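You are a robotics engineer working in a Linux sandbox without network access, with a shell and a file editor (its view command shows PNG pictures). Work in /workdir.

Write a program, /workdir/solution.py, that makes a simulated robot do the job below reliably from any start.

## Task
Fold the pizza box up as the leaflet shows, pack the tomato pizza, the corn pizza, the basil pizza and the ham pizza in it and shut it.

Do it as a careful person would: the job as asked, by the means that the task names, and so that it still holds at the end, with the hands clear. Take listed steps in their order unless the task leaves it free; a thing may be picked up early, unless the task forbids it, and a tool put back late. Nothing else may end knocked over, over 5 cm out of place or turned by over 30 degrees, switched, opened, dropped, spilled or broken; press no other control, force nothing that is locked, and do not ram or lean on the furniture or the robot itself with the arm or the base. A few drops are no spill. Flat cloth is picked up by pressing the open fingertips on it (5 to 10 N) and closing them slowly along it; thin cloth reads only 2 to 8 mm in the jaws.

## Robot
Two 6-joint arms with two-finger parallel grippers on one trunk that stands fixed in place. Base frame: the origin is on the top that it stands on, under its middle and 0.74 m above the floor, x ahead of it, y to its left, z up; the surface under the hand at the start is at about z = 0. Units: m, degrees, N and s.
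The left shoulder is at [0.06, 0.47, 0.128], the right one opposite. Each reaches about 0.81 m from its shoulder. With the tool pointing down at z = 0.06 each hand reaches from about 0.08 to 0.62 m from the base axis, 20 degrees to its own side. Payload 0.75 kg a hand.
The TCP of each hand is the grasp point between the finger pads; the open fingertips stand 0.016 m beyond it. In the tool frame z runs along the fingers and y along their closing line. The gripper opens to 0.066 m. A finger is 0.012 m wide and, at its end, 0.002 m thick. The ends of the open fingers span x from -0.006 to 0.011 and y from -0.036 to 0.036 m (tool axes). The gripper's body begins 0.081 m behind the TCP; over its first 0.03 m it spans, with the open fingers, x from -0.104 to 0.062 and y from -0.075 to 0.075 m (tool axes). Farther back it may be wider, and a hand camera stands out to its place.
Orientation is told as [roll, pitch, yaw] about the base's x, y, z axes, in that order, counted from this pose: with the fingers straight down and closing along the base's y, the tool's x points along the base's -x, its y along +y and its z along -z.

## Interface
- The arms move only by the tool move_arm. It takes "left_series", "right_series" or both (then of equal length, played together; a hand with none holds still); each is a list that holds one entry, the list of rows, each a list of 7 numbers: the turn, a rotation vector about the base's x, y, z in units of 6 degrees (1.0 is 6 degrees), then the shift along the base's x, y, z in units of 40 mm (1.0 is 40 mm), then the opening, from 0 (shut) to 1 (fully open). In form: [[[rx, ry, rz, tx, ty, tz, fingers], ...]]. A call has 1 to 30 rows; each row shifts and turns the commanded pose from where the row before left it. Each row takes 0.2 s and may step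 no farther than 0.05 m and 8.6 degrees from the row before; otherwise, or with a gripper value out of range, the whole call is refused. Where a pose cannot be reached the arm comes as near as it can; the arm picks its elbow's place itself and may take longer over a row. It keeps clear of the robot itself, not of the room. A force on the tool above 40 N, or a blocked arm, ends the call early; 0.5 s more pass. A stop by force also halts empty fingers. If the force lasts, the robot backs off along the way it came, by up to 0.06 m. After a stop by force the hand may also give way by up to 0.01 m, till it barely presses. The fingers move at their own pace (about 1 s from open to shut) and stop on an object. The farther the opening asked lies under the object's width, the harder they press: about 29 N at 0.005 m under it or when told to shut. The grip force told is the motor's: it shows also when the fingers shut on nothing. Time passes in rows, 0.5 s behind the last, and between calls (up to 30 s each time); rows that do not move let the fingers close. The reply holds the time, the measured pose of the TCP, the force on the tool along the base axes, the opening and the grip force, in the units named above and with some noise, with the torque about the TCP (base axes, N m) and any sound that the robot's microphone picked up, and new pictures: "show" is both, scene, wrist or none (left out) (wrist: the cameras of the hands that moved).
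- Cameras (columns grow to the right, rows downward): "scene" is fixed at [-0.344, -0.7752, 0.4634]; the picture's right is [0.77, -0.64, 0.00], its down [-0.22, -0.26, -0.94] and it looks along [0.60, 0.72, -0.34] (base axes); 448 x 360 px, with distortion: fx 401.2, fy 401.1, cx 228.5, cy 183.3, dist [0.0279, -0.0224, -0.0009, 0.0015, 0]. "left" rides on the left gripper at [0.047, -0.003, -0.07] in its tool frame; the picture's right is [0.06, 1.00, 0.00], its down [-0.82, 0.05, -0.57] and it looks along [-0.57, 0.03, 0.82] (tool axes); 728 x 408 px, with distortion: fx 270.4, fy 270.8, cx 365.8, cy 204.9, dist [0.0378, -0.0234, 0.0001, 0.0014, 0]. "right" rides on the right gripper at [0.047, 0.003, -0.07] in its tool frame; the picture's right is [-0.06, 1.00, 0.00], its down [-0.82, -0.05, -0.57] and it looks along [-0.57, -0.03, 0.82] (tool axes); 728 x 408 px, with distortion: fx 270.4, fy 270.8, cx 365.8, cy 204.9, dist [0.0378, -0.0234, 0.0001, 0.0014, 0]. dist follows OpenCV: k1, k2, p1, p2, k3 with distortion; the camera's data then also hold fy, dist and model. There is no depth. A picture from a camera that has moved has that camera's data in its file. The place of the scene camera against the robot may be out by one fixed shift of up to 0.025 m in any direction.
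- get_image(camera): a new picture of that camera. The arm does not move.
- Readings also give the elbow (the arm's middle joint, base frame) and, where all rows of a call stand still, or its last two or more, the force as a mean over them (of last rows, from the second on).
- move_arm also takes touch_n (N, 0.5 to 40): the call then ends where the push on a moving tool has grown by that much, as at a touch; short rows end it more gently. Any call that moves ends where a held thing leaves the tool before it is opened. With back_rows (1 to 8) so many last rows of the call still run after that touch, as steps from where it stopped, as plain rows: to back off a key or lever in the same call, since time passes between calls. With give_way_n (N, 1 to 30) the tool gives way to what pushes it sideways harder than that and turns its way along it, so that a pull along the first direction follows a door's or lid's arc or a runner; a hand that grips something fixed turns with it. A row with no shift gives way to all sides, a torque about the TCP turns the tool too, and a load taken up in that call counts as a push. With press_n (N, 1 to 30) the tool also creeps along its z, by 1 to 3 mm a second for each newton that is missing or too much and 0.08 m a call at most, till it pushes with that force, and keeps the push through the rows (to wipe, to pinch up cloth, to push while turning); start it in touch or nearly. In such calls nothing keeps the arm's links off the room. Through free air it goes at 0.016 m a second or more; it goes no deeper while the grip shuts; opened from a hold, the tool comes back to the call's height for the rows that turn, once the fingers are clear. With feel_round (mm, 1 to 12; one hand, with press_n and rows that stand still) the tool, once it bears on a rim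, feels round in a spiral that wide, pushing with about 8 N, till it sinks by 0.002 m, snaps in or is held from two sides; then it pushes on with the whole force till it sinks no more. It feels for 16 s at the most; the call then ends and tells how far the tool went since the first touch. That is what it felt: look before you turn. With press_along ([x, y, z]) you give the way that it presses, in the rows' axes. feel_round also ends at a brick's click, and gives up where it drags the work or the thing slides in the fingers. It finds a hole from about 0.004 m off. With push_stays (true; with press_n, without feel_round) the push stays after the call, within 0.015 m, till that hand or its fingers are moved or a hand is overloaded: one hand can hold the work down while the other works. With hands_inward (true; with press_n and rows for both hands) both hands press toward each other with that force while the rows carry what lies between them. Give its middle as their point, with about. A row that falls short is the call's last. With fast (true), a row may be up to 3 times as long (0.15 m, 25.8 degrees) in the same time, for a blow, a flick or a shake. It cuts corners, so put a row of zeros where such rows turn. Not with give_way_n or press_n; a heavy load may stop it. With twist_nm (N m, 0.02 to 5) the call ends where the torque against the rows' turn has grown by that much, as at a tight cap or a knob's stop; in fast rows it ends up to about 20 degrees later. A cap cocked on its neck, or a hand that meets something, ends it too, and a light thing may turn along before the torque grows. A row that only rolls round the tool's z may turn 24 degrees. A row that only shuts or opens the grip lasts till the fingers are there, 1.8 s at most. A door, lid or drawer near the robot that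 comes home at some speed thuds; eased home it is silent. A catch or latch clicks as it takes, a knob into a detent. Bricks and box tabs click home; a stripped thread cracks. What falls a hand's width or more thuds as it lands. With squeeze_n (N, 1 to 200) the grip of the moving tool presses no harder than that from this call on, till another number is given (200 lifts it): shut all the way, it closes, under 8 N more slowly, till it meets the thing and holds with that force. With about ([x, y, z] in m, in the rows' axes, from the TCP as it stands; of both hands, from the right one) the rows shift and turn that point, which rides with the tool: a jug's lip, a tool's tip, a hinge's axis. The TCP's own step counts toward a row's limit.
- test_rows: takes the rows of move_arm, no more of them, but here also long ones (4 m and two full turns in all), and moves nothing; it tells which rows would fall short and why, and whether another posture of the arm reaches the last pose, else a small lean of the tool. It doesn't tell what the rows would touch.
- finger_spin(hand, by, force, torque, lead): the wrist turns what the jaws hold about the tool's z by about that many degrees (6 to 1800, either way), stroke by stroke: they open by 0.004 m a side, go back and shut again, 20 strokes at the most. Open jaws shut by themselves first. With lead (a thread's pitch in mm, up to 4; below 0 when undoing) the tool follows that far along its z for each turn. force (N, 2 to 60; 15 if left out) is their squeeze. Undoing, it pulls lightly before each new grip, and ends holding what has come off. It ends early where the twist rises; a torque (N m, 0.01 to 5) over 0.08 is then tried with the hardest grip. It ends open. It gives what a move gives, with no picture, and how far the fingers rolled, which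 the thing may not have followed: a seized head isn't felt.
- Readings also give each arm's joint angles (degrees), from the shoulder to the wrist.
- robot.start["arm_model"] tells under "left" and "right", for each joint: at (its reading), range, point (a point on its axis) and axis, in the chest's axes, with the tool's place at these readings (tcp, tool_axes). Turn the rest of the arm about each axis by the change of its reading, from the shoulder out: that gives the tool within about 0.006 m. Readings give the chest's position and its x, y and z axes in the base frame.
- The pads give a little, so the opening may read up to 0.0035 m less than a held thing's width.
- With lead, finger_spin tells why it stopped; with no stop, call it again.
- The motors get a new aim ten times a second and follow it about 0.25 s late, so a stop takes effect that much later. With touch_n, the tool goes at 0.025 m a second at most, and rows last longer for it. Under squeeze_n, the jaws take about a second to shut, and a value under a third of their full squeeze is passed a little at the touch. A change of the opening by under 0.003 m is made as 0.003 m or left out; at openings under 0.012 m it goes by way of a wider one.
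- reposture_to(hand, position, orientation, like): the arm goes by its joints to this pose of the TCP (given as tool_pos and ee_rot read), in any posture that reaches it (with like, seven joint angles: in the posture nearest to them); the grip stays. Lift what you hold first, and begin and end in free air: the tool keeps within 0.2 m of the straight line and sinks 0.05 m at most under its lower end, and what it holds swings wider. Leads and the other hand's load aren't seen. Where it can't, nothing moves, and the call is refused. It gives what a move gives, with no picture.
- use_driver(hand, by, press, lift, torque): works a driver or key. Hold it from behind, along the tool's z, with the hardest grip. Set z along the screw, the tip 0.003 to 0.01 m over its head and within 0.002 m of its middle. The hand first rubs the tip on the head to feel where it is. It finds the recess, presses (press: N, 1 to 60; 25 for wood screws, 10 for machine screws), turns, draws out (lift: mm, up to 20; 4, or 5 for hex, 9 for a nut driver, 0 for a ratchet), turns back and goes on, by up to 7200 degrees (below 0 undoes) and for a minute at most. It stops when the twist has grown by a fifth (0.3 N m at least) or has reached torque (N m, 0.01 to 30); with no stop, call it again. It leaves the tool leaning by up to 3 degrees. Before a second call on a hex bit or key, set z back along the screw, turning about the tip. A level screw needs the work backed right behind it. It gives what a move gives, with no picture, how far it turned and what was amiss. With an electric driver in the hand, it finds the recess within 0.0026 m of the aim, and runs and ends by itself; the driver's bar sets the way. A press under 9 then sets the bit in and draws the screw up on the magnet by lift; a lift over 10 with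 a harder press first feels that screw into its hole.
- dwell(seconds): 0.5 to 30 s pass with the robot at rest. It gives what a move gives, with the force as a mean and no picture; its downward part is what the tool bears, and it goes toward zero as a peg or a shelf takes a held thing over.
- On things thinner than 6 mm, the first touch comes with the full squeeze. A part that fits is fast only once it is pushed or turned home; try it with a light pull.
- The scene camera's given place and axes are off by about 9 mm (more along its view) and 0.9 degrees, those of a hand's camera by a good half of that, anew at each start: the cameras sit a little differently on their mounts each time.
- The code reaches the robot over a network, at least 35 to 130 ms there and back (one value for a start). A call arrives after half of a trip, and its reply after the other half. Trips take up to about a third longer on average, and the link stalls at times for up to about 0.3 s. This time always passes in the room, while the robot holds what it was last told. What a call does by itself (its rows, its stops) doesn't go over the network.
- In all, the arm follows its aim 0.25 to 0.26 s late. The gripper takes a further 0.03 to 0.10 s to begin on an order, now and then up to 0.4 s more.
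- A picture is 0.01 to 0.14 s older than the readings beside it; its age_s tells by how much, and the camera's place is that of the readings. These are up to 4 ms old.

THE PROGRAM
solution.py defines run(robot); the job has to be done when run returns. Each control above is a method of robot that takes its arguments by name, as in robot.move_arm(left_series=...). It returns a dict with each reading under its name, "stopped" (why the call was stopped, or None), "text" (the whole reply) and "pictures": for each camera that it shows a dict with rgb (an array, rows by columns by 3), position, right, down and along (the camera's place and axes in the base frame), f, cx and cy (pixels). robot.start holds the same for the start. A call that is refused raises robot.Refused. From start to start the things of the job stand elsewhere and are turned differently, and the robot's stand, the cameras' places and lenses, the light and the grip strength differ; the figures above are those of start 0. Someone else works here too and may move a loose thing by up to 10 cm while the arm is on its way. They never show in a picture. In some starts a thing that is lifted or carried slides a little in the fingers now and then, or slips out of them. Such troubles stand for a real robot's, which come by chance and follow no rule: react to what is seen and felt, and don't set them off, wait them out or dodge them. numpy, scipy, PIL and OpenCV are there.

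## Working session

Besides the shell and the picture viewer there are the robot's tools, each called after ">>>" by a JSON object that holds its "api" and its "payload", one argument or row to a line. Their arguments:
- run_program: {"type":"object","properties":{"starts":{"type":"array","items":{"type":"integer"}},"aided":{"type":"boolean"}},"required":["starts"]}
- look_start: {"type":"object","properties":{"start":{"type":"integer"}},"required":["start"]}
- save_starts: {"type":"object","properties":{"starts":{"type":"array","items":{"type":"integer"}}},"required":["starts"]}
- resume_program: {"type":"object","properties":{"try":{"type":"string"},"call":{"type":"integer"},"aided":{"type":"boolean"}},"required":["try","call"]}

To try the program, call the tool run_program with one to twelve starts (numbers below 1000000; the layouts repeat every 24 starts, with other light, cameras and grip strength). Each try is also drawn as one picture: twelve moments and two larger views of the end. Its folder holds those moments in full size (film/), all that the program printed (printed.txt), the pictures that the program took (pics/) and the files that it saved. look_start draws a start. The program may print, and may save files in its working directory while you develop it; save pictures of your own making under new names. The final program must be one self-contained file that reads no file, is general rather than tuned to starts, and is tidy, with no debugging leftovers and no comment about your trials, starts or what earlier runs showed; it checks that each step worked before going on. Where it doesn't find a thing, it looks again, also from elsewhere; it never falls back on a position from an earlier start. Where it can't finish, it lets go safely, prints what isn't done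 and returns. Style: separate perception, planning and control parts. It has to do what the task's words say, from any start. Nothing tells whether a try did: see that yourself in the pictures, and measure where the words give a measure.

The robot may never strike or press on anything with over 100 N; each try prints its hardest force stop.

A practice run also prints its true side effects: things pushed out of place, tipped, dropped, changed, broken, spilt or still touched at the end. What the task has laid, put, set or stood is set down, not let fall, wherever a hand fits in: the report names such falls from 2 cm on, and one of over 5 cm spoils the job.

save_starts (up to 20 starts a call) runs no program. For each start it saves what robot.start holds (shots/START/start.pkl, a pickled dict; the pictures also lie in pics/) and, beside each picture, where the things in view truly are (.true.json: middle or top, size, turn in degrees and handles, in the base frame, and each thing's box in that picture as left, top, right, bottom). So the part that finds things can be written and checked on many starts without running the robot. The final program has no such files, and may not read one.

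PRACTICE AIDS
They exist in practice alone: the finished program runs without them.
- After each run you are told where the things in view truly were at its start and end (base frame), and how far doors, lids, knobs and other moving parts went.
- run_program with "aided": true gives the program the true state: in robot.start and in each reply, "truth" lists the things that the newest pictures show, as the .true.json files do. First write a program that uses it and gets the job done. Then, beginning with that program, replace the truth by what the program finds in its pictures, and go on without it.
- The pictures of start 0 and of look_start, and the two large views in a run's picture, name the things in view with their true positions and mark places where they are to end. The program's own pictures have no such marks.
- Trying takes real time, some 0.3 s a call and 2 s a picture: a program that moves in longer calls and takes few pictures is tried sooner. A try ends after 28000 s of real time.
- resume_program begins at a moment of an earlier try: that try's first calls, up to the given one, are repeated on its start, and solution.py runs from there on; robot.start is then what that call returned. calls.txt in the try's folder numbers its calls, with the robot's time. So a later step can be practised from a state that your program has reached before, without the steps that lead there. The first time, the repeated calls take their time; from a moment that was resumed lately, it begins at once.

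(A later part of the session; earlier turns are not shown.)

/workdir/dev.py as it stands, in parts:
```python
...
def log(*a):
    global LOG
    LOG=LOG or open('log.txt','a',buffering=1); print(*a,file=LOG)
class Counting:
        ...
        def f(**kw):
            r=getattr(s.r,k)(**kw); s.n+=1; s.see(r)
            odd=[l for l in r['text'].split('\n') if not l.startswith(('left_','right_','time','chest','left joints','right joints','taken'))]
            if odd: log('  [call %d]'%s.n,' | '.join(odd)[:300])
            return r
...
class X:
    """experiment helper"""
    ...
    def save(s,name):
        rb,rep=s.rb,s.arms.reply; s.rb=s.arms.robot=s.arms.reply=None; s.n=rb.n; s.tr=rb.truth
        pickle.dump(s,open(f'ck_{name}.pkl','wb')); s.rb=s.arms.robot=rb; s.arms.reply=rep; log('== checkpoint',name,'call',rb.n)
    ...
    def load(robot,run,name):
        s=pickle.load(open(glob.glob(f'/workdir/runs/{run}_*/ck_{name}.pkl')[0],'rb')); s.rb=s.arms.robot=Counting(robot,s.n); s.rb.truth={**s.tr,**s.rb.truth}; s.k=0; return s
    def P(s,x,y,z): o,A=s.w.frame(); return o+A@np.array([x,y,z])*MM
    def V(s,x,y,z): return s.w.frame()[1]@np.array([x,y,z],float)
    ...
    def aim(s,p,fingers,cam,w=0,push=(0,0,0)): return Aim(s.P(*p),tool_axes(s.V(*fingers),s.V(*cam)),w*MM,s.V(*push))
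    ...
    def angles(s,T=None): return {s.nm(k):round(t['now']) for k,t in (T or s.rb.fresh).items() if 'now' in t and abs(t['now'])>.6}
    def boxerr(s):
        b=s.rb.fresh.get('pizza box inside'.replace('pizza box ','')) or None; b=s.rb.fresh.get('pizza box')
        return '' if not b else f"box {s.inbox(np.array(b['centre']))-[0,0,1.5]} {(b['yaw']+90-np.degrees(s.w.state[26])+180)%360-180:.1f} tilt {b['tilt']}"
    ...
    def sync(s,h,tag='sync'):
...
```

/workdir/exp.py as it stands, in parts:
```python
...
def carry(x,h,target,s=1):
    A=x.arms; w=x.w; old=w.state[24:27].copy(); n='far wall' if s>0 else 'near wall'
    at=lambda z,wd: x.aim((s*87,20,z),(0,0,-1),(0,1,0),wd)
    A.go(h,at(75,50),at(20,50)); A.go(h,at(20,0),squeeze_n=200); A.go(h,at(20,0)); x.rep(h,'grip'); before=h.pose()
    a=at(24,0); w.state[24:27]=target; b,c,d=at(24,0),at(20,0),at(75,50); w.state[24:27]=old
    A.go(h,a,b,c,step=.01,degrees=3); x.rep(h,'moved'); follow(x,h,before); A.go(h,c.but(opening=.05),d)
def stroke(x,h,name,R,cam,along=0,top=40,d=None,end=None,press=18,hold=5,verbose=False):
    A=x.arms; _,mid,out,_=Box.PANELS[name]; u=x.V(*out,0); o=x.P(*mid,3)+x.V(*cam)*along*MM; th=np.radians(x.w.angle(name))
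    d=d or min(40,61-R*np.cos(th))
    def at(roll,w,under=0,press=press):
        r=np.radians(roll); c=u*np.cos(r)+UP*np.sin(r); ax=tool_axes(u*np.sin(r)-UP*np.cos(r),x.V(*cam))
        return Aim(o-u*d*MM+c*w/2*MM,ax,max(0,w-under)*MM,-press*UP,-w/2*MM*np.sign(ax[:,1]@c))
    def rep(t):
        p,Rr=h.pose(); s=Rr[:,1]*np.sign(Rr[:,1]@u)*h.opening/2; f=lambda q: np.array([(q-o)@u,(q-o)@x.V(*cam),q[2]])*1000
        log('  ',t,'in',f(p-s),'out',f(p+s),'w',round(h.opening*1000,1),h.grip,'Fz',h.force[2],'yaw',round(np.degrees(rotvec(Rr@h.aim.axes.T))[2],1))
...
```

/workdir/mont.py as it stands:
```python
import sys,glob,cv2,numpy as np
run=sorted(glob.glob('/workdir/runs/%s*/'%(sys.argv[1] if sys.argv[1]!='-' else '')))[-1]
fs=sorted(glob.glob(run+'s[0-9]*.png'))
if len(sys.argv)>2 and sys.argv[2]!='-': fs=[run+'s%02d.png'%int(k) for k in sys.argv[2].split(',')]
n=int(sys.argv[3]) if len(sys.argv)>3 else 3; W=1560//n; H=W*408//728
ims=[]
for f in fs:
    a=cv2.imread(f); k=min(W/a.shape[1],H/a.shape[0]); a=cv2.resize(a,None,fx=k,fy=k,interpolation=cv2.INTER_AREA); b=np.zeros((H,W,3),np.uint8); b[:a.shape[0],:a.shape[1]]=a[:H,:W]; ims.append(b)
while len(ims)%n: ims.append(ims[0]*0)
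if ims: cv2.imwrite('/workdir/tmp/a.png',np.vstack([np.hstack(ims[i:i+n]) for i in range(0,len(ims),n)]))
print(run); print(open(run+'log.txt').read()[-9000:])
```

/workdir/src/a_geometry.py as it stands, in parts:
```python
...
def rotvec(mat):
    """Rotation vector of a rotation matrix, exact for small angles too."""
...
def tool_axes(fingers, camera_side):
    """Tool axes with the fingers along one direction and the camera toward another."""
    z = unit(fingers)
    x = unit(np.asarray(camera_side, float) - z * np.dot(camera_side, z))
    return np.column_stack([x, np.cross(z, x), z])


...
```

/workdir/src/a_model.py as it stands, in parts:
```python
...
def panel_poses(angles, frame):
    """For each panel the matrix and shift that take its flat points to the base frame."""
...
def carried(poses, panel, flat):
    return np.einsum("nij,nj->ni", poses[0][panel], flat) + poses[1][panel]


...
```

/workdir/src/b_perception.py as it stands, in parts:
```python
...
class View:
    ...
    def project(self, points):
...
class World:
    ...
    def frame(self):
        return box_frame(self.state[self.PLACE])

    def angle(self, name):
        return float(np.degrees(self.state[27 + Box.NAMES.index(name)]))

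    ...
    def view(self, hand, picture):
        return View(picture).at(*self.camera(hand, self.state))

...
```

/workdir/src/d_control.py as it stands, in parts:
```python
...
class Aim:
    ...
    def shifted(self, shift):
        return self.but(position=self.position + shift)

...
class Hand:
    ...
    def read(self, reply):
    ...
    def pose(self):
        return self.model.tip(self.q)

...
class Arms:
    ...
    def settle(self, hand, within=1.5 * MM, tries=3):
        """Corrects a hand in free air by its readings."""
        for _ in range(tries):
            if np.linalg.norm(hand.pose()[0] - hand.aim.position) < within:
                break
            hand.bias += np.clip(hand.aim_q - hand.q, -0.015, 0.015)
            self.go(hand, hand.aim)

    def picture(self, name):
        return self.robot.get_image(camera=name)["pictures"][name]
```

```bash
cd /workdir && python3 mont.py - - 3
```

```text
/workdir/runs/023_start0/
   sync 0 sync {} box [-2.7 -1.5  0.5] -0.4 tilt 0
   down in [-10.   -2.7   6.1] out [56.  -2.4  2.6] w 66.1 0.1 Fz 0.9 yaw 0.3
   closed in [-8.9  1.1  2.8] out [48.5  1.  -0. ] w 57.4 1.2 Fz 3.5 yaw -0.1
   sq in [-8.9  1.   2.4] out [48.1  0.8  2.8] w 57.0 7.1 Fz 13.9 yaw -0.2
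   10 in [-8.9  1.4  2.8] out [46.5  1.3 12.4] w 56.2 8.0 Fz 15.9 yaw -0.0
   20 in [-8.8  1.5  3. ] out [35.3  2.1 18.4] w 46.7 0.0 Fz 19.2 yaw 0.8
   30 in [-9.   1.4  2.8] out [23.1  2.  20.1] w 36.5 0.0 Fz 20.7 yaw 1.1
   40 in [-8.8  1.7  3. ] out [11.1  2.3 18.2] w 25.1 0.0 Fz 22.4 yaw 1.6
   45 in [-9.1  1.8  3. ] out [ 3.8  2.4 14.9] w 17.5 0.0 Fz 27.3 yaw 1.9
   close in [-9.   1.7  3.2] out [-4.8  1.8  7.1] w 5.7 0.1 Fz 25.9 yaw 1.6
   top in [-9.   1.7  3.2] out [-4.8  1.8  7.1] w 5.7 0.1 Fz 25.9 yaw 1.6
   sync 1 top {'far wall': 3} box [-3.6 -0.4  0.5] 0.0 tilt 0
   most 135
   sync 2 sync {'far wall': 3} box [0.5 0.9 0.5] 0.0 tilt 0
   down in [-10.   -3.6   4.4] out [56.  -3.6  0.9] w 66.1 0.0 Fz 0.8 yaw 0.0
   closed in [-5.7 -2.2  2.5] out [51.6 -1.9 -0.2] w 57.4 0.0 Fz 7.0 yaw 0.3
   sq in [-5.8 -1.7  2.7] out [50.8 -1.6  3.3] w 56.6 6.8 Fz 12.4 yaw 0.1
   10 in [-6.3  0.1  2.8] out [47.6  0.6 12.2] w 54.7 8.0 Fz 12.8 yaw 0.6
   20 in [-6.7  0.4  2.7] out [44.4  1.  21.1] w 54.3 7.9 Fz 19.7 yaw 0.7
   30 in [-6.3 -0.3  3.1] out [39.9  0.9 28.7] w 52.8 7.8 Fz 21.2 yaw 1.5
   40 in [-5.7 -0.5  2.9] out [34.5  1.2 34.7] w 51.3 7.4 Fz 24.3 yaw 2.2
   45 in [-5.8 -0.5  3.3] out [31.1  1.3 37.8] w 50.5 7.6 Fz 27.7 yaw 2.3
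   close in [-5.8 -0.6  3.3] out [30.9  1.2 37.8] w 50.5 7.6 Fz 29.0 yaw 2.3
   top in [-5.8 -0.6  3.3] out [30.9  1.2 37.8] w 50.5 7.6 Fz 29.0 yaw 2.3
   sync 3 top {'far wall': 53} box [-3.1  0.5  0.5] 1.0 tilt 0
   most 75
   sync 4 sync {'far wall': 28} box [0.  0.  0.5] 0.0 tilt 0
   down in [-17.4  -5.    7.1] out [48.3 -5.2  6.1] w 65.7 0.1 Fz 1.2 yaw -0.2
   sq in [-17.   -0.8   2.3] out [43.4 -1.2  1.7] w 60.4 8.1 Fz 21.4 yaw -0.4
   10 in [-17.3  -0.3   2.6] out [39.7 -0.6 12.5] w 57.8 8.5 Fz 16.1 yaw -0.3
   20 in [-15.1  -0.6   2.8] out [34.3 -0.  20.3] w 52.4 7.1 Fz 17.9 yaw 0.6
   30 in [-13.1  -0.7   3.1] out [28.9  0.4 26.2] w 47.9 7.0 Fz 21.1 yaw 1.4
   40 in [-12.7  -0.9   3.1] out [15.   0.1 24.5] w 35.0 0.0 Fz 20.8 yaw 1.7
   45 in [-12.5  -0.8   3.1] out [ 4.3 -0.2 18.6] w 22.8 0.0 Fz 23.7 yaw 1.8
   close in [-12.7  -0.8   3.3] out [-3.  -0.4 12.3] w 13.3 0.1 Fz 25.9 yaw 1.8
   top in [-12.7  -0.8   3.3] out [-3.  -0.4 12.3] w 13.3 0.1 Fz 25.9 yaw 1.8
   sync 5 top {'far wall': 125} box [-0.9  0.5  0.5] 0.0 tilt 0
   most 132
   sync 6 sync {'far wall': 73} box [-0.4  1.4  0.5] 0.0 tilt 0
== checkpoint far call 95
grip L tip [89.2 23.8 17.2] err [ 2.2  3.8 -2.8] [ 0.6  0.2 -0. ] w 1.9 29.3 force [-0.2  1.   3.1]
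moved L tip [146.2 -43.7  20.3] err [0.4 0.5 0.3] [-0.1 -0.1  0.2] w 1.9 29.1 force [ 0.  -0.6  0.3]
   sync 7 sync {'far wall': 73} box [-1.  -0.5  0.5] -0.3 tilt 0
   down in [-10.2   1.5   3. ] out [55.4  1.9 -0.4] w 65.7 0.0 Fz 8.6 yaw -0.3
   closed in [-7.3  1.2  2.4] out [51.1  1.6 -0.4] w 58.5 2.0 Fz 5.5 yaw -0.4
   sq in [-7.2  1.1  2.5] out [47.9  0.9  3. ] w 55.1 7.5 Fz 16.1 yaw 0.2
   top in [-7.7  0.1  3.3] out [-0.5  0.4 10.1] w 9.9 0.1 Fz 26.3 yaw -1.7
   sync 8 top {'near wall': 1, 'far wall': 73} box [ 0.  -1.   0.5] 0.0 tilt 0
   most 131
   sync 9 sync {'near wall': 1, 'far wall': 73} box [0.  0.  0.5] 0.0 tilt 0
   down in [-10.7   1.7   2.7] out [54.9  1.7 -0.5] w 65.7 0.0 Fz 7.0 yaw 0.0
   closed in [-6.6  1.4  2.4] out [51.1  1.9 -0.4] w 57.8 1.3 Fz 4.7 yaw -0.5
   sq in [-7.1  1.2  2.2] out [47.2  0.9  2.9] w 54.3 7.1 Fz 15.9 yaw 0.3
   top in [-7.7  0.3  3.5] out [-3.8  0.5  7.1] w 5.3 0.0 Fz 25.3 yaw -2.0
   sync 10 top {'near wall': 14, 'far wall': 73} box [1.  0.  0.5] -1.0 tilt 0
   most 136
   sync 11 sync {'near wall': 14, 'far wall': 73} box [0.  0.  0.5] 0.0 tilt 0
   down in [-11.5   1.1   2.1] out [54.6  1.1  0.9] w 66.1 0.1 Fz 4.6 yaw -0.0
   sq in [-11.3   1.1   2.3] out [46.1  0.8  1.9] w 57.4 4.1 Fz 21.0 yaw 0.3
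   top in [-9.9 -0.7  3.7] out [26.1  0.7 37.5] w 49.4 7.0 Fz 27.8 yaw -1.8
   sync 12 top {'near wall': 66, 'far wall': 73} box [1.  0.  0.5] 0.0 tilt 0
   most 80
   sync 13 sync {'near wall': 37, 'far wall': 73} box [1.  1.  0.5] 0.0 tilt 0
```

```bash
cd /workdir && python3 - <<'E'
s=open('exp.py').read()
i=s.index('def stroke')
s=s[:i]+'''def stroke(x,h,name,R,cam,along=0,top=46,d=None,end=None,press=18,hold=8,verbose=False,rate=8):
    A=x.arms; _,mid,out,_=Box.PANELS[name]; u=x.V(*out,0); o=x.P(*mid,3)+x.V(*cam)*along*MM; th=np.radians(x.w.angle(name))
    d=d or min(40,61-R*np.cos(th))
    def at(roll,w,under=0,press=press):
        r=np.radians(roll); c=u*np.cos(r)+UP*np.sin(r); ax=tool_axes(u*np.sin(r)-UP*np.cos(r),x.V(*cam))
        return Aim(o-u*d*MM+c*w/2*MM,ax,max(0,w-under)*MM,-press*UP,-w/2*MM*np.sign(ax[:,1]@c))
    def rep(t):
        p,Rr=h.pose(); s=Rr[:,1]*np.sign(Rr[:,1]@u)*h.opening/2; f=lambda q: np.array([(q-o)@u,(q-o)@x.V(*cam),q[2]])*1000
        log('  ',t,'in',f(p-s),'out',f(p+s),'w',round(h.opening*1000,1),h.grip,'Fz',h.force[2],'yaw',round(np.degrees(rotvec(Rr@h.aim.axes.T))[2],1))
    flat=th<.1; r0=-3 if flat else -1; a=at(r0,66,press=0)
    w=d+R*np.cos(th); A.go(h,a.shifted(UP*(.025+R*MM*np.sin(th))),a.shifted(UP*.008)); A.settle(h); A.go(h,at(r0,66,press=2),step=.004)
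    h.bias*=0
    if flat: w-=4; A.go(h,at(r0,w,press=2),at(r0,w,press=2),squeeze_n=9)
    A.go(h,at(r0,w if flat else 66),at(r0,w-1,7),at(r0,w-1,7),squeeze_n=9)
    if verbose: rep('sq')
    rise=R*np.sin(th); roll=r0
    span=lambda r: d*np.cos(np.radians(r))+np.sqrt(max(0,R*R-(rise+d*np.sin(np.radians(r)))**2))
    end=end or d*np.cos(np.radians(top))+2
    if flat:
        A.go(h,at(-2,w-1,7),at(-.5,w-1,7),at(top,w-4,4),degrees=rate)
    else:
        for nxt in [*range(12,top-5,12),top]:
            w=max(end,h.opening*1000+max(-6,span(nxt)-span(roll))); A.go(h,at(nxt,w,min(7,w-end+2)),degrees=3); roll=nxt
            if verbose: rep(nxt)
        for k in range(8):
            w=h.opening*1000
            if w<end+2 or (k and w>last-1.5): break
            last=w; A.go(h,at(top,max(end,w-2),min(7,w-end)))
    rep('top'); x.rb.dwell(seconds=hold); x.sync(h,'top')
    A.go(h,at(top*.5,66),at(0,66),degrees=5); A.go(h,at(0,66,press=0),at(0,66,press=0).shifted(UP*.07))
def hold(x,h,p=(0,30),lean=(0,.5),cam=(0,1,0),press=15):
    a=x.aim((*p,3),(-lean[0],-lean[1],-1),cam,66); x.arms.go(h,a.shifted(UP*.08),a.shifted(UP*.01)); x.arms.go(h,a,a.but(push=-press*UP),step=.005)
def unhold(x,h):
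    a=h.aim.but(push=(0,0,0)); x.arms.go(h,a,a.shifted(UP*.09))
def on_panel(x,name,flat,angles={}):
    ang=x.w.state[27:].copy()
    for n,v in angles.items(): ang[Box.NAMES.index(n)]=np.radians(v)
    return carried(panel_poses(ang,x.w.frame()),[Box.NAMES.index(name)],np.array([flat],float)*MM)[0]
'''
open('exp.py','w').write(s)
E
cat > solution.py <<'E'
import sys; sys.path.insert(0,'/workdir')
from exp import *
def run(robot):
    x=X.load(robot,'023','far'); A=x.arms; F,L=x.F,x.L
    see=lambda s=0: (A.go(L,x.aim((s*50,90,110),(0,0,-1),(0,1,0),66)),x.sync(L))
    carry(x,L,[.21,.115*x.m,np.pi/2*x.m]); see()
    s,n=-1,'near wall'
    for k in range(5):
        stroke(x,L,n,50,(0,1,0),20,top=47); see(s)
        if x.w.angle(n)>70: break
    else: return
    x.save(n[:3])
E
```

```text
(no output)
```

>>> {"api": "resume_program", "payload": {
  "try": "023_start0",
  "call": 95,
  "aided": true
}}

```text
start 0: the program ran to its end; ended at 292 s after 69 calls; force stops 0; side effects: none; picture: runs/024_start0/film.png
truly, at the start (base frame, m): pizza box middle [0.188, 0.071, 0.002], turned 29.0 degrees; tomato pizza middle [0.112, -0.203, 0.021], turned -85.0 degrees; pizza box inside top [0.187, 0.072, 0.003], turned 29.0 degrees; corn pizza middle [0.115, -0.297, 0.021], turned -2.0 degrees; basil pizza middle [0.219, -0.292, 0.021], turned 94.0 degrees; ham pizza middle [0.215, -0.198, 0.021], turned 179.0 degrees; pizza box right lid wing middle [0.164, 0.322, 0.002], turned to 0.0 degrees (shut 90.0, open 0.0); wooden serving board middle [0.165, -0.247, 0.006], turned -88.0 degrees; pizza box right back ear middle [0.229, 0.227, 0.002], turned to 0.0 degrees (shut 90.0, open 0.0); leaflet middle [0.462, 0.102, 0.133], turned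 -88.0 degrees
truly, at the end (base frame, m): pizza box middle [0.211, 0.117, 0.002], turned 0.0 degrees; tomato pizza middle [0.112, -0.203, 0.021], turned -85.0 degrees; pizza box inside top [0.211, 0.118, 0.003], turned 0.0 degrees; corn pizza middle [0.115, -0.297, 0.021], turned -2.0 degrees; basil pizza middle [0.219, -0.292, 0.021], turned 94.0 degrees; ham pizza middle [0.215, -0.198, 0.021], turned 179.0 degrees; pizza box left back ear middle [0.119, 0.233, 0.026], turned to -1.3 degrees (shut 90.0, open 0.0); pizza box back wall middle [0.211, 0.233, 0.002], turned to 0.0 degrees (shut 90.0, open 0.0); pizza box left side middle [0.12, 0.117, 0.026], turned to 77.9 degrees (shut 90.0, open 0.0); pizza box right back ear middle [0.305, 0.233, 0.025], turned to 0.1 degrees (shut 90.0, open 0.0); pizza box right side middle [0.306, 0.117, 0.026], turned to 72.4 degrees (shut 90.0, open 0.0); pizza box lid middle [0.211, 0.345, 0.002], turned to -0.0 degrees (shut 90.0, open 0.0); wooden serving board middle [0.165, -0.247, 0.006], turned -88.0 degrees; pizza box left lid wing middle [0.11, 0.348, 0.002], turned to 0.0 degrees (shut 90.0, open 0.0); pizza box left front ear middle [0.119, -0.001, 0.026], turned to -1.3 degrees (shut 90.0, open 0.0); pizza box front wall middle [0.212, 0.0, 0.002], turned to 0.0 degrees (shut 90.0, open 0.0)
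truly, parts that move: pizza box right lid wing turns from 90 (shut) to 0 (open) degrees: 0 at the start, 0 to 0.1 on the way, 0 at the end; pizza box right back ear turns from 90 (shut) to 0 (open) degrees: 0 at the start, 0 to 0.1 on the way, 0.1 at the end; pizza box back wall turns from 90 (shut) to 0 (open) degrees: -0 at the start, -0.6 to 0.2 on the way, 0 at the end; pizza box left back ear turns from 90 (shut) to 0 (open) degrees: 0.1 at the start, -1.3 to 0.3 on the way, -1.3 at the end; pizza box lid turns from 90 (shut) to 0 (open) degrees: 0 at the start, -0.1 to 0.2 on the way, -0 at the end; pizza box left side turns from 90 (shut) to 0 (open) degrees: 0.1 at the start, -0 to 134.1 on the way, 77.9 at the end; pizza box right side turns from 90 (shut) to 0 (open) degrees: 0 at the start, 0 to 125.2 on the way, 72.4 at the end; pizza box left lid wing turns from 90 (shut) to 0 (open) degrees: 0 at the start, 0 to 0 on the way, 0 at the end
```

```bash
cd /workdir && python3 mont.py - - 3
```

```text
/workdir/runs/024_start0/
grip L tip [88.1 23.2 17.4] err [ 1.1  3.2 -2.6] [0.3 0.3 0.1] w 1.9 29.5 force [-1.5 -0.3  4.4]
moved L tip [155.5 -45.9  18.8] err [ 1.   3.2 -1.2] [0.7 0.  0.4] w 1.9 29.3 force [ 0.2  1.  -0.5]
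   sync 0 sync {'far wall': 73} box [-2.3 -0.5  0.5] -0.4 tilt 0
   top in [-9.9 -0.5  3. ] out [23.   0.9 35.2] w 46.0 0.1 Fz 23.3 yaw -2.0
   sync 1 top {'far wall': 73} box [ 2.  -0.   0.5] 0.0 tilt 0
   sync 2 sync {'far wall': 73} box [0.  0.  0.5] 0.0 tilt 0
   top in [-11.9  -1.5   3.2] out [20.4 -0.3 34.8] w 45.2 0.1 Fz 23.9 yaw -1.5
   sync 3 top {'far wall': 73} box [ 2.  -0.   0.5] 0.0 tilt 0
   sync 4 sync {'far wall': 73} box [-1.   1.   0.5] 0.0 tilt 0
   top in [-6.5 -0.6  3. ] out [27.2  1.1 36.4] w 47.5 0.1 Fz 25.1 yaw -2.3
   sync 5 top {'near wall': 2, 'far wall': 73} box [0.  0.  0.5] 0.0 tilt 0
   sync 6 sync {'near wall': 2, 'far wall': 72} box [1.  1.  0.5] 1.0 tilt 0
   top in [-5.5 -1.3  3.7] out [29.6  0.2 38.9] w 49.8 6.7 Fz 28.0 yaw -2.2
   sync 7 top {'near wall': 53, 'far wall': 72} box [ 1.  -1.   0.5] -1.0 tilt 0
   sync 8 sync {'near wall': 28, 'far wall': 72} box [0.  1.  0.5] 0.0 tilt 0
   top in [-15.4  -0.2   3.1] out [-8.6 -0.   9.8] w 9.5 0.1 Fz 30.4 yaw -1.4
   sync 9 top {'near wall': 134, 'near back ear': -1, 'near front ear': -1, 'far wall': 72} box [ 1.  -1.   0.5] 0.0 tilt 0
   sync 10 sync {'near back ear': -1, 'near wall': 78, 'far wall': 72, 'near front ear': -1} box [-1.   2.   0.5] 0.0 tilt 0
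== checkpoint nea call 164
```

```bash
cd /workdir && grep -n "" runs/024_start0/calls.txt | sed -n 96,112p | cut -c1-150; cat > solution.py <<'E'
import sys; sys.path.insert(0,'/workdir')
from exp import *
def run(robot):
    x=X.load(robot,'023','far'); A=x.arms; F,L=x.F,x.L; h=L
    see=lambda s=0: (A.go(L,x.aim((s*50,90,110),(0,0,-1),(0,1,0),66)),x.sync(L))
    carry(x,L,[.21,.115*x.m,np.pi/2*x.m]); see(); x.save('std')
    name='near wall'; cam=(0,1,0); d=11; R=50
    _,mid,out,_=Box.PANELS[name]; u=x.V(*out,0); o=x.P(*mid,3)+x.V(*cam)*20*MM
    def at(roll,w,under=0,press=18):
        r=np.radians(roll); c=u*np.cos(r)+UP*np.sin(r); ax=tool_axes(u*np.sin(r)-UP*np.cos(r),x.V(*cam))
        return Aim(o-u*d*MM+c*w/2*MM,ax,max(0,w-under)*MM,-press*UP,-w/2*MM*np.sign(ax[:,1]@c))
    def rep(t):
        p,Rr=h.pose(); s=Rr[:,1]*np.sign(Rr[:,1]@u)*h.opening/2; f=lambda q: np.array([(q-o)@u,(q-o)@x.V(*cam),q[2]])*1000
        pic=A.picture(h.name); px=x.w.view(h,pic).project((p+s)[None])[0]; c=np.round(px).astype(int); im=pic['rgb'][c[1]-30:c[1]+30,c[0]-54:c[0]+54,::-1][::-1,::-1]
        im=cv2.resize(im,None,fx=6,fy=6,interpolation=cv2.INTER_CUBIC); cv2.putText(im,str(t),(5,30),0,1,(0,255,255),2); cv2.imwrite(f's{x.k:02d}.png',im); x.k+=1
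        log('  ',t,'in',f(p-s),'out',f(p+s),'w',round(h.opening*1000,1),h.grip,'Fz',h.force[2],[t['now'] for k,t in x.rb.fresh.items() if k=='left side'],x.boxerr())
    r0=-3; a=at(r0,66,press=0); w=d+R
    A.go(h,a.shifted(UP*.025),a.shifted(UP*.008)); A.settle(h); A.go(h,at(r0,66,press=2),step=.004); h.bias*=0; rep('down')
    w-=4; A.go(h,at(r0,w,press=2),at(r0,w,press=2),squeeze_n=9); rep('closed')
    A.go(h,at(r0,w),at(r0,w-1,7),at(r0,w-1,7),squeeze_n=9); rep('sq')
    for r in (-2,-1,0,2,5,8,12,16):
        A.go(h,at(r,w-1,7),degrees=1); rep(r)
E
```

```text
96:96 152.8 s move_arm
97:97 155.0 s move_arm
98:98 155.8 s move_arm
99:99 158.7 s move_arm
100:100 161.3 s move_arm
101:101 162.6 s move_arm
102:102 162.7 s get_image
103:103 164.7 s move_arm
104:104 165.6 s move_arm
105:105 167.1 s move_arm
106:106 169.8 s move_arm
107:107 171.9 s move_arm
108:108 180.5 s dwell
109:109 180.5 s get_image
110:110 183.1 s move_arm
111:111 185.5 s move_arm
112:112 186.8 s move_arm
```

>>> {"api": "resume_program", "payload": {
  "try": "023_start0",
  "call": 95,
  "aided": true
}}

```text
start 0: the program ran to its end; ended at 180 s after 30 calls; force stops 0; side effects: pizza box is still touched; picture: runs/025_start0/film.png
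truly, at the start (base frame, m): pizza box middle [0.188, 0.071, 0.002], turned 29.0 degrees; tomato pizza middle [0.112, -0.203, 0.021], turned -85.0 degrees; pizza box inside top [0.187, 0.072, 0.003], turned 29.0 degrees; corn pizza middle [0.115, -0.297, 0.021], turned -2.0 degrees; basil pizza middle [0.219, -0.292, 0.021], turned 94.0 degrees; ham pizza middle [0.215, -0.198, 0.021], turned 179.0 degrees; pizza box right lid wing middle [0.164, 0.322, 0.002], turned to 0.0 degrees (shut 90.0, open 0.0); wooden serving board middle [0.165, -0.247, 0.006], turned -88.0 degrees; pizza box right back ear middle [0.229, 0.227, 0.002], turned to 0.0 degrees (shut 90.0, open 0.0); leaflet middle [0.462, 0.102, 0.133], turned -88.0 degrees
truly, at the end (base frame, m): pizza box middle [0.206, 0.112, 0.002], turned 0.0 degrees; tomato pizza middle [0.112, -0.203, 0.021], turned -85.0 degrees; pizza box inside top [0.206, 0.114, 0.003], turned 0.0 degrees; corn pizza middle [0.115, -0.297, 0.021], turned -2.0 degrees; basil pizza middle [0.219, -0.292, 0.021], turned 94.0 degrees; ham pizza middle [0.215, -0.198, 0.021], turned 179.0 degrees; pizza box left side middle [0.094, 0.113, 0.002], turned to 0.1 degrees (shut 90.0, open 0.0); pizza box left back ear middle [0.095, 0.229, 0.002], turned to 0.3 degrees (shut 90.0, open 0.0); pizza box left front ear middle [0.094, -0.005, 0.002], turned to 0.2 degrees (shut 90.0, open 0.0); pizza box back wall middle [0.206, 0.229, 0.002], turned to 0.1 degrees (shut 90.0, open 0.0); pizza box front wall middle [0.206, -0.005, 0.002], turned to 0.2 degrees (shut 90.0, open 0.0); pizza box wall top middle [0.206, -0.033, 0.002], turned to -0.0 degrees (shut 90.0, open 0.0); pizza box right side middle [0.3, 0.112, 0.026], turned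 to 72.7 degrees (shut 90.0, open 0.0); wooden serving board middle [0.165, -0.247, 0.006], turned -88.0 degrees; pizza box inner wall middle [0.205, -0.061, 0.002], turned to -0.0 degrees (shut 90.0, open 0.0); pizza box left lid wing middle [0.105, 0.344, 0.002], turned to 0.1 degrees (shut 90.0, open 0.0)
truly, parts that move: pizza box right lid wing turns from 90 (shut) to 0 (open) degrees: 0 at the start, 0 to 0 on the way, 0 at the end; pizza box right back ear turns from 90 (shut) to 0 (open) degrees: 0 at the start, 0 to 0.1 on the way, 0.1 at the end; pizza box back wall turns from 90 (shut) to 0 (open) degrees: 0 at the start, -0.1 to 0.1 on the way, 0.1 at the end; pizza box right side turns from 90 (shut) to 0 (open) degrees: 72.7 at the start, 72.7 to 88.9 on the way, 72.7 at the end; pizza box lid turns from 90 (shut) to 0 (open) degrees: -0 at the start, -0 to -0 on the way, 0 at the end; pizza box left back ear turns from 90 (shut) to 0 (open) degrees: 0.1 at the start, 0.1 to 0.3 on the way, 0.3 at the end; pizza box left side turns from 90 (shut) to 0 (open) degrees: 0.1 at the start, 0.1 to 12.5 on the way, 0.1 at the end; pizza box right front ear turns from 90 (shut) to 0 (open) degrees: 0 at the start, 0 to 0 on the way, 0 at the end
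```

```bash
cd /workdir && python3 mont.py - - 4
```

```text
/workdir/runs/025_start0/
grip L tip [88.1 22.9 17.6] err [ 1.1  2.9 -2.4] [0.2 0.1 0.1] w 1.9 28.7 force [-0.9  0.2  3. ]
moved L tip [155.2 -47.   19.5] err [ 0.6  2.1 -0.5] [0.4 0.1 0.2] w 1.9 28.9 force [-0.8  0.1  1. ]
   sync 0 sync {'far wall': 73} box [-1.4 -1.   0.5] -0.2 tilt 0
== checkpoint std call 102
   down in [-10.    1.3   2.9] out [55.3  1.7 -0.5] w 65.4 0.0 Fz 8.7 [0.1] box [0.  0.  0.5] 0.0 tilt 0
   closed in [-7.3  0.7  2.6] out [51.1  1.1 -0.2] w 58.5 1.6 Fz 5.5 [0.1] box [-1.  -1.   0.5] 0.0 tilt 0
   sq in [-7.3  0.7  2.3] out [48.8  0.5  0.1] w 56.2 8.3 Fz 22.2 [0.3] box [-1.  -1.   0.5] 0.0 tilt 0
   -2 in [-7.3  0.8  2.3] out [48.9  0.5  0.7] w 56.2 8.0 Fz 19.7 [0.9] box [-1.  -1.   0.5] 0.0 tilt 0
   -1 in [-7.6  0.7  2.2] out [48.6  0.5  2. ] w 56.2 7.9 Fz 23.0 [2.5] box [-1.  -1.   0.5] 0.0 tilt 0
   0 in [-7.5  0.7  2.2] out [48.4  0.4  3.1] w 55.9 7.7 Fz 20.9 [3.7] box [-1.  -1.   0.5] 0.0 tilt 0
   2 in [-7.3  1.   2.4] out [48.5  0.7  4.8] w 55.9 7.7 Fz 20.6 [5.5] box [-1.  -1.   0.5] 0.0 tilt 0
   5 in [-7.8  0.7  2.4] out [47.9  0.4  7.9] w 55.9 7.1 Fz 23.1 [9.1] box [-1.  -1.   0.5] 0.0 tilt 0
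   8 in [-7.5  0.7  2.7] out [47.4  0.4 11. ] w 55.5 8.7 Fz 18.9 [12.5] box [-1.  -1.   0.5] 0.0 tilt 0
   12 in [-7.6  0.4  2.6] out [39.2  0.6 12.6] w 47.9 0.1 Fz 15.3 [0.1] box [-1.  -1.   0.5] 0.0 tilt 0
   16 in [-7.7  0.4  2.6] out [38.5  0.7 15.4] w 47.9 0.1 Fz 17.3 [0.1] box [-1.  -1.   0.5] 0.0 tilt 0
```

View /workdir/tmp/a.png

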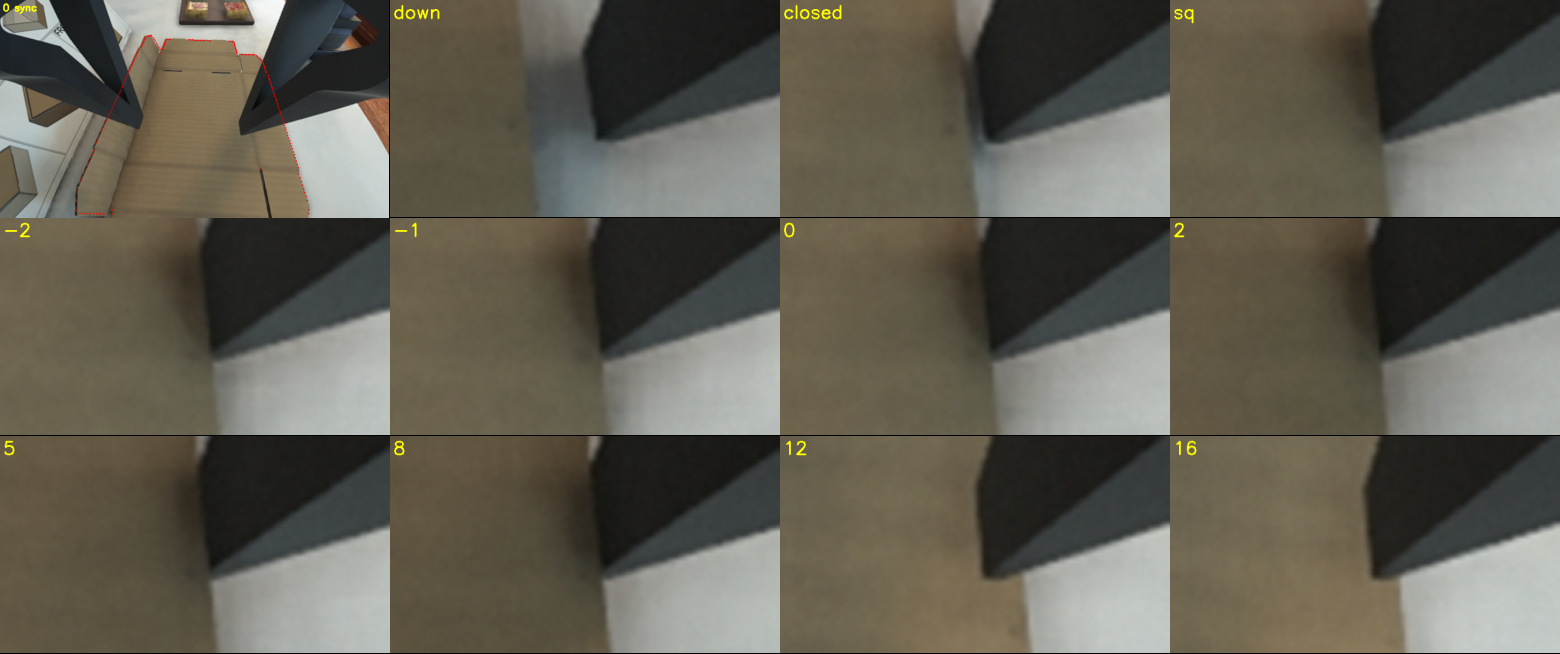

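```bash
cd /workdir && cat > solution.py <<'E'
import sys; sys.path.insert(0,'/workdir')
from exp import *
def run(robot):
    x=X.load(robot,'025','std'); A=x.arms; F,L=x.F,x.L; h=L
    see=lambda s=0: (A.go(L,x.aim((s*50,90,110),(0,0,-1),(0,1,0),66)),x.sync(L))
    name='near wall'; cam=(0,1,0); d=11; R=50
    for sq in (3,5,7,9,14):
        _,mid,out,_=Box.PANELS[name]; u=x.V(*out,0); o=x.P(*mid,3)+x.V(*cam)*20*MM
        def at(roll,w,under=0,press=18):
            r=np.radians(roll); c=u*np.cos(r)+UP*np.sin(r); ax=tool_axes(u*np.sin(r)-UP*np.cos(r),x.V(*cam))
            return Aim(o-u*d*MM+c*w/2*MM,ax,max(0,w-under)*MM,-press*UP,-w/2*MM*np.sign(ax[:,1]@c))
        r0=-3; a=at(r0,66,press=0); w=d+R
        A.go(h,a.shifted(UP*.025),a.shifted(UP*.008)); A.settle(h); A.go(h,at(r0,66,press=2),step=.004); h.bias*=0
        w-=4; A.go(h,at(r0,w,press=2),at(r0,w,press=2),squeeze_n=9)
        A.go(h,at(r0,w),at(r0,w-1,7),at(r0,w-1,7),squeeze_n=9)
        A.go(h,at(-1,w-1,7),degrees=1); A.go(h,at(-1,w-1,7),at(-1,w-1,7),squeeze_n=sq); rec=[]
        for r in np.arange(0,21,1.5):
            A.go(h,at(r,w-1,7),degrees=1.5); rec.append(f'{r}:{h.opening*1000:.1f}/{h.grip}/{h.force@u:.0f}')
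            if h.opening*1000<w-6: break
        log(sq,' '.join(rec)); x.sync(h)
        A.go(h,at(0,66,press=0),at(0,66,press=0).shifted(UP*.04))
        if x.w.angle(name)>2: break
E
```

```text
(no output)
```

>>> {"api": "resume_program", "payload": {
  "try": "025_start0",
  "call": 102,
  "aided": true
}}

```text
start 0: the program ran to its end; ended at 217 s after 54 calls; force stops 0; side effects: none; picture: runs/026_start0/film.png
truly, at the start (base frame, m): pizza box middle [0.188, 0.071, 0.002], turned 29.0 degrees; tomato pizza middle [0.112, -0.203, 0.021], turned -85.0 degrees; pizza box inside top [0.187, 0.072, 0.003], turned 29.0 degrees; corn pizza middle [0.115, -0.297, 0.021], turned -2.0 degrees; basil pizza middle [0.219, -0.292, 0.021], turned 94.0 degrees; ham pizza middle [0.215, -0.198, 0.021], turned 179.0 degrees; pizza box right lid wing middle [0.164, 0.322, 0.002], turned to 0.0 degrees (shut 90.0, open 0.0); wooden serving board middle [0.165, -0.247, 0.006], turned -88.0 degrees; pizza box right back ear middle [0.229, 0.227, 0.002], turned to 0.0 degrees (shut 90.0, open 0.0); leaflet middle [0.462, 0.102, 0.133], turned -88.0 degrees
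truly, at the end (base frame, m): pizza box middle [0.209, 0.114, 0.002], turned 0.0 degrees; tomato pizza middle [0.112, -0.203, 0.021], turned -85.0 degrees; pizza box inside top [0.209, 0.116, 0.003], turned 0.0 degrees; corn pizza middle [0.115, -0.297, 0.021], turned -2.0 degrees; basil pizza middle [0.219, -0.292, 0.021], turned 94.0 degrees; ham pizza middle [0.215, -0.198, 0.021], turned 179.0 degrees; pizza box left side middle [0.097, 0.114, 0.004], turned to 5.2 degrees (shut 90.0, open 0.0); pizza box left front ear middle [0.097, -0.003, 0.004], turned to 0.2 degrees (shut 90.0, open 0.0); pizza box back wall middle [0.209, 0.231, 0.002], turned to -0.0 degrees (shut 90.0, open 0.0); pizza box front wall middle [0.209, -0.002, 0.002], turned to 0.1 degrees (shut 90.0, open 0.0); wooden serving board middle [0.165, -0.247, 0.006], turned -88.0 degrees; pizza box wall top middle [0.209, -0.031, 0.002], turned to -0.0 degrees (shut 90.0, open 0.0); pizza box right side middle [0.303, 0.114, 0.026], turned to 72.6 degrees (shut 90.0, open 0.0); pizza box left lid wing middle [0.107, 0.346, 0.002], turned to 0.1 degrees (shut 90.0, open 0.0); pizza box inner wall middle [0.209, -0.059, 0.002], turned to -0.0 degrees (shut 90.0, open 0.0); pizza box right back ear middle [0.303, 0.231, 0.025], turned to 0.1 degrees (shut 90.0, open 0.0)
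truly, parts that move: pizza box right lid wing turns from 90 (shut) to 0 (open) degrees: 0 at the start, 0 to 0 on the way, 0 at the end; pizza box right back ear turns from 90 (shut) to 0 (open) degrees: 0 at the start, 0 to 0.1 on the way, 0.1 at the end; pizza box back wall turns from 90 (shut) to 0 (open) degrees: 0 at the start, -0.1 to 0.1 on the way, -0 at the end; pizza box right side turns from 90 (shut) to 0 (open) degrees: 72.7 at the start, 72.6 to 88.9 on the way, 72.6 at the end; pizza box lid turns from 90 (shut) to 0 (open) degrees: -0 at the start, -0 to -0 on the way, 0 at the end; pizza box left back ear turns from 90 (shut) to 0 (open) degrees: 0.1 at the start, 0.1 to 0.3 on the way, 0.3 at the end; pizza box left side turns from 90 (shut) to 0 (open) degrees: 0.1 at the start, 0.1 to 23.5 on the way, 5.2 at the end; pizza box right front ear turns from 90 (shut) to 0 (open) degrees: 0 at the start, 0 to 0 on the way, 0 at the end
```

```bash
cd /workdir && python3 mont.py - - 4
```

```text
/workdir/runs/026_start0/
3 0.0:57.0/3.8/1 1.5:57.0/3.4/2 3.0:56.6/2.7/2 4.5:56.6/2.8/3 6.0:48.3/0.0/0
   sync 0 sync {'far wall': 73} box [ 0.  -1.   0.5] 0.0 tilt 0
5 0.0:57.4/6.5/0 1.5:57.4/6.2/1 3.0:57.4/5.7/1 4.5:57.4/5.1/2 6.0:57.4/5.5/1 7.5:57.0/5.4/3 9.0:57.0/4.8/1 10.5:48.3/0.1/0
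   sync 1 sync {'far wall': 73} box [1.  1.  0.5] 0.0 tilt 0
7 0.0:55.5/7.3/3 1.5:55.5/7.6/2 3.0:55.5/7.7/3 4.5:55.5/7.3/2 6.0:55.5/7.1/4 7.5:55.1/6.9/4 9.0:55.1/6.9/3 10.5:55.1/6.5/4 12.0:54.7/6.2/4 13.5:54.7/6.5/3 15.0:54.7/5.7/4 16.5:54.7/5.1/4 18.0:54.7/4.8/5 19.5:54.3/5.1/4
   sync 2 sync {'near wall': 15, 'far wall': 73} box [-1.   1.   0.5] 0.0 tilt 0
```

```bash
cd /workdir && python3 - <<'E'
s=open('exp.py').read()
s=s.replace("rate=8):","rate=3,pull=6,sq=13):")
s=s.replace("def at(roll,w,under=0,press=press):","def at(roll,w,under=0,press=press,pull=0):")
s=s.replace("max(0,w-under)*MM,-press*UP,","max(0,w-under)*MM,-press*UP-pull*u,")
s=s.replace("A.go(h,at(r0,w if flat else 66),at(r0,w-1,7),at(r0,w-1,7),squeeze_n=9)","A.go(h,at(r0,w if flat else 66),at(r0,w-1,7,pull=pull*flat),at(r0,w-1,7,pull=pull*flat),squeeze_n=sq if flat else 9)")
s=s.replace("        A.go(h,at(-2,w-1,7),at(-.5,w-1,7),at(top,w-4,4),degrees=rate)","        A.go(h,at(-2,w-1,7,pull=pull),at(-.5,w-1,7,pull=pull),at(20,w-2,7,pull=pull),degrees=rate); rep(20); A.go(h,at(top,w-4,7),degrees=rate)")
s=s.replace("'Fz',h.force[2],","'F',round(h.force@u),h.force[2],")
open('exp.py','w').write(s)
E
cat > solution.py <<'E'
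import sys; sys.path.insert(0,'/workdir')
from exp import *
def ear(x,h,s,end,top,r=38,depth=20,lean=(0,0),cam=(0,-1,0),hold=8):
    A=x.arms; side='far' if s>0 else 'near'; n=f'{side} {end} ear'; e=-1 if end=='front' else 1
    ax=tool_axes(x.V(-lean[0],-lean[1],-1),x.V(*cam)); off=13
    def at(a,up=0):
        p=on_panel(x,n,(s*134.5,e*(88+r),1.5-off),{n:a}); return Aim(p+ax[:,2]*(depth-up)*MM,ax,0)
    a0=x.w.angle(n)-12
    A.go(h,at(a0,70),at(a0,30)); A.go(h,at(a0),step=.01); x.rep(h,'start')
    A.go(h,*[at(a) for a in np.arange(a0,top,8)],at(top),step=.008); x.rep(h,'end'); x.rb.dwell(seconds=hold); x.sync(h,'ear')
    A.go(h,*[at(a) for a in np.arange(top,.67*(top-12)-15,-12)],step=.012); A.go(h,h.aim.shifted(-ax[:,2]*.07))
def run(robot):
    x=X.load(robot,'025','std'); A=x.arms; F,L=x.F,x.L
    see=lambda s=0: (A.go(L,x.aim((s*50,90,110),(0,0,-1),(0,1,0),66)),x.sync(L))
    s,n=-1,'near wall'
    for k in range(5):
        stroke(x,L,n,50,(0,1,0),20,top=47); see(s)
        if x.w.angle(n)>70: break
    else: return
    x.save(n[:3])
    hold(x,L,(0,40),(0,.6)); x.rep(L,'hold')
    seeF=lambda: (A.go(F,x.aim((10,-130,100),(0,.1,-1),(0,-1,0),66)),x.sync(F))
    seeF()
    ear(x,F,1,'front',140,lean=(0,-.2)); seeF()
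    ear(x,F,-1,'front',140,lean=(.3,-.2)); seeF()
    x.save('ears')
E
```

```text
(no output)
```

>>> {"api": "resume_program", "payload": {
  "try": "025_start0",
  "call": 102,
  "aided": true
}}

```text
start 0: the program crashed; ended at 280 s after 60 calls; force stops 1, the hardest at 44 N; side effects: pizza box left side is still touched; pizza box left front ear is still touched; picture: runs/027_start0/film.png
truly, at the start (base frame, m): pizza box middle [0.188, 0.071, 0.002], turned 29.0 degrees; tomato pizza middle [0.112, -0.203, 0.021], turned -85.0 degrees; pizza box inside top [0.187, 0.072, 0.003], turned 29.0 degrees; corn pizza middle [0.115, -0.297, 0.021], turned -2.0 degrees; basil pizza middle [0.219, -0.292, 0.021], turned 94.0 degrees; ham pizza middle [0.215, -0.198, 0.021], turned 179.0 degrees; pizza box right lid wing middle [0.164, 0.322, 0.002], turned to 0.0 degrees (shut 90.0, open 0.0); wooden serving board middle [0.165, -0.247, 0.006], turned -88.0 degrees; pizza box right back ear middle [0.229, 0.227, 0.002], turned to 0.0 degrees (shut 90.0, open 0.0); leaflet middle [0.462, 0.102, 0.133], turned -88.0 degrees
truly, at the end (base frame, m): pizza box middle [0.216, 0.118, 0.003], turned -3.0 degrees; tomato pizza middle [0.112, -0.203, 0.021], turned -85.0 degrees; pizza box inside top [0.216, 0.12, 0.005], turned -3.0 degrees; corn pizza middle [0.115, -0.297, 0.021], turned -2.0 degrees; basil pizza middle [0.219, -0.292, 0.021], turned 94.0 degrees; ham pizza middle [0.215, -0.198, 0.021], turned 179.0 degrees; pizza box left front ear middle [0.14, 0.005, 0.025], turned to 11.7 degrees (shut 90.0, open 0.0); pizza box back wall middle [0.222, 0.234, 0.002], turned to 1.2 degrees (shut 90.0, open 0.0); pizza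 box left side middle [0.141, 0.122, 0.026], turned to 116.1 degrees (shut 90.0, open 0.0); pizza box front wall middle [0.21, 0.001, 0.003], turned to -4.6 degrees (shut 90.0, open 0.0); pizza box left back ear middle [0.147, 0.238, 0.024], turned to -0.7 degrees (shut 90.0, open 0.0); pizza box wall top middle [0.209, -0.027, 0.002], turned to 2.0 degrees (shut 90.0, open 0.0); pizza box right side middle [0.312, 0.113, 0.027], turned to 68.5 degrees (shut 90.0, open 0.0); pizza box right back ear middle [0.318, 0.229, 0.024], turned to 0.1 degrees (shut 90.0, open 0.0); pizza box inner wall middle [0.207, -0.055, 0.002], turned to 1.6 degrees (shut 90.0, open 0.0); pizza box right front ear middle [0.28, 0.023, 0.039], turned to 82.2 degrees (shut 90.0, open 0.0)
truly, parts that move: pizza box right lid wing turns from 90 (shut) to 0 (open) degrees: 0 at the start, 0 to 0.1 on the way, 0.1 at the end; pizza box right back ear turns from 90 (shut) to 0 (open) degrees: 0 at the start, 0 to 0.1 on the way, 0.1 at the end; pizza box back wall turns from 90 (shut) to 0 (open) degrees: -0.1 at the start, -0.1 to 1.2 on the way, 1.2 at the end; pizza box right side turns from 90 (shut) to 0 (open) degrees: 72.8 at the start, 68.5 to 77.8 on the way, 68.5 at the end; pizza box left back ear turns from 90 (shut) to 0 (open) degrees: 0.3 at the start, -0.7 to 0.3 on the way, -0.7 at the end; pizza box left side turns from 90 (shut) to 0 (open) degrees: 0.1 at the start, -0 to 134.6 on the way, 116.1 at the end; pizza box lid turns from 90 (shut) to 0 (open) degrees: 0 at the start, -0.1 to 0 on the way, -0.1 at the end; pizza box left lid wing turns from 90 (shut) to 0 (open) degrees: 0.1 at the start, 0 to 0.1 on the way, 0 at the end
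Traceback (most recent call last):
  File "solution.py", line 25, in run
    ear(x,F,-1,'front',140,lean=(.3,-.2)); seeF()
    ~~~^^^^^^^^^^^^^^^^^^^^^^^^^^^^^^^^^^
  File "solution.py", line 10, in ear
    A.go(h,*[at(a) for a in np.arange(a0,top,8)],at(top),step=.008); x.rep(h,'end'); x.rb.dwell(seconds=hold); x.sync(h,'ear')
    ~~~~^^^^^^^^^^^^^^^^^^^^^^^^^^^^^^^^^^^^^^^^^^^^^^^^^^^^^^^^^^^
  File "/workdir/src/d_control.py", line 143, in go
    self.move({hand: list(aims)}, **options)
    ~~~~~~~~~^^^^^^^^^^^^^^^^^^^^^^^^^^^^^^^
  File "/workdir/src/d_control.py", line 140, in move
    raise Unfinished(self.reply["stopped"])
dev.Unfinished: stopped in row 20 (right hand): the force on the tool passed its limit at 44 N (the readings are from after the stop); the commanded pose is now the measured one
```

```bash
cd /workdir && python3 mont.py - - 4
```

```text
/workdir/runs/027_start0/
   20 in [-16.3  -1.5   2.7] out [33.7  0.7 18.2] w 52.4 9.8 F 8 21.0 yaw -2.3
   top in [-12.2  -1.7   3.7] out [21.3 -0.1 36.2] w 46.7 7.1 F 5 26.2 yaw -1.7
   sync 0 top {'near wall': 47, 'far wall': 72} box [11.  -5.   0.5] -2.0 tilt 0
   sync 1 sync {'near wall': 23, 'far wall': 72} box [-2.1  1.9  0.5] 0.0 tilt 0
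   top in [-13.5  -2.4   3.9] out [19.1 -1.2 36.3] w 46.0 7.3 F 7 30.2 yaw -1.5
   sync 2 top {'near wall': 81, 'far wall': 72} box [0.  0.  0.5] 0.0 tilt 0
   sync 3 sync {'near wall': 46, 'far wall': 72} box [-1.1  3.   0.5] 0.0 tilt 0
   top in [-25.6  -2.1   3.2] out [-13.3  -1.7  15.2] w 17.1 0.0 F 6 26.6 yaw -1.5
   sync 4 top {'near wall': 135, 'near front ear': -1, 'far wall': 72} box [0.  0.  0.5] 0.0 tilt 0
   sync 5 sync {'near back ear': -1, 'near wall': 79, 'far wall': 72, 'near front ear': -1} box [-1.1  2.   0.5] 0.0 tilt 0
== checkpoint nea call 146
hold L tip [ 1.  40.1  4.9] err [1.  0.1 1.9] [-0.4 -0.1  0.3] w 65.4 0.0 force [-0.7 -2.5 22.4]
   sync 6 sync {'near wall': 79, 'far wall': 72, 'near back ear': -1, 'near front ear': -1} box [ 1.  -1.  -0.5] 0.0 tilt 0
start F tip [ 119.5 -117.6   23. ] err [-1.3  0.9  1.7] [ 0.3  0.3 -0. ] w 0.0 22.4 force [-0.3 -0.9  1.6]
end F tip [ 69.4 -63.7  40.6] err [ 1.  -0.3  2.5] [-0.1 -0.1 -0.1] w 0.0 22.1 force [-0.8 -4.   0.7]
   sync 7 ear {'far front ear': 141, 'far wall': 74, 'near wall': 79, 'near back ear': -1, 'near front ear': -1} box [ 0.   0.  -0.5] 0.0 tilt 0
   sync 8 sync {'near wall': 79, 'far wall': 68, 'far front ear': 82, 'near back ear': -1, 'near front ear': -1} box [ 0.   0.  -0.5] 0.0 tilt 0
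start F tip [-122.7 -118.9   26.2] err [-1.  -0.5  0.3] [-0.1  0.2  0.1] w 0.0 20.4 force [ 0.7 -0.1  0.9]
  [call 162] stops so far: 1, the hardest at 44 N | stopped in row 20 (right hand): the force on the tool passed its limit at 44 N (the readings are from after the stop); the commanded pose is now the measured one
```

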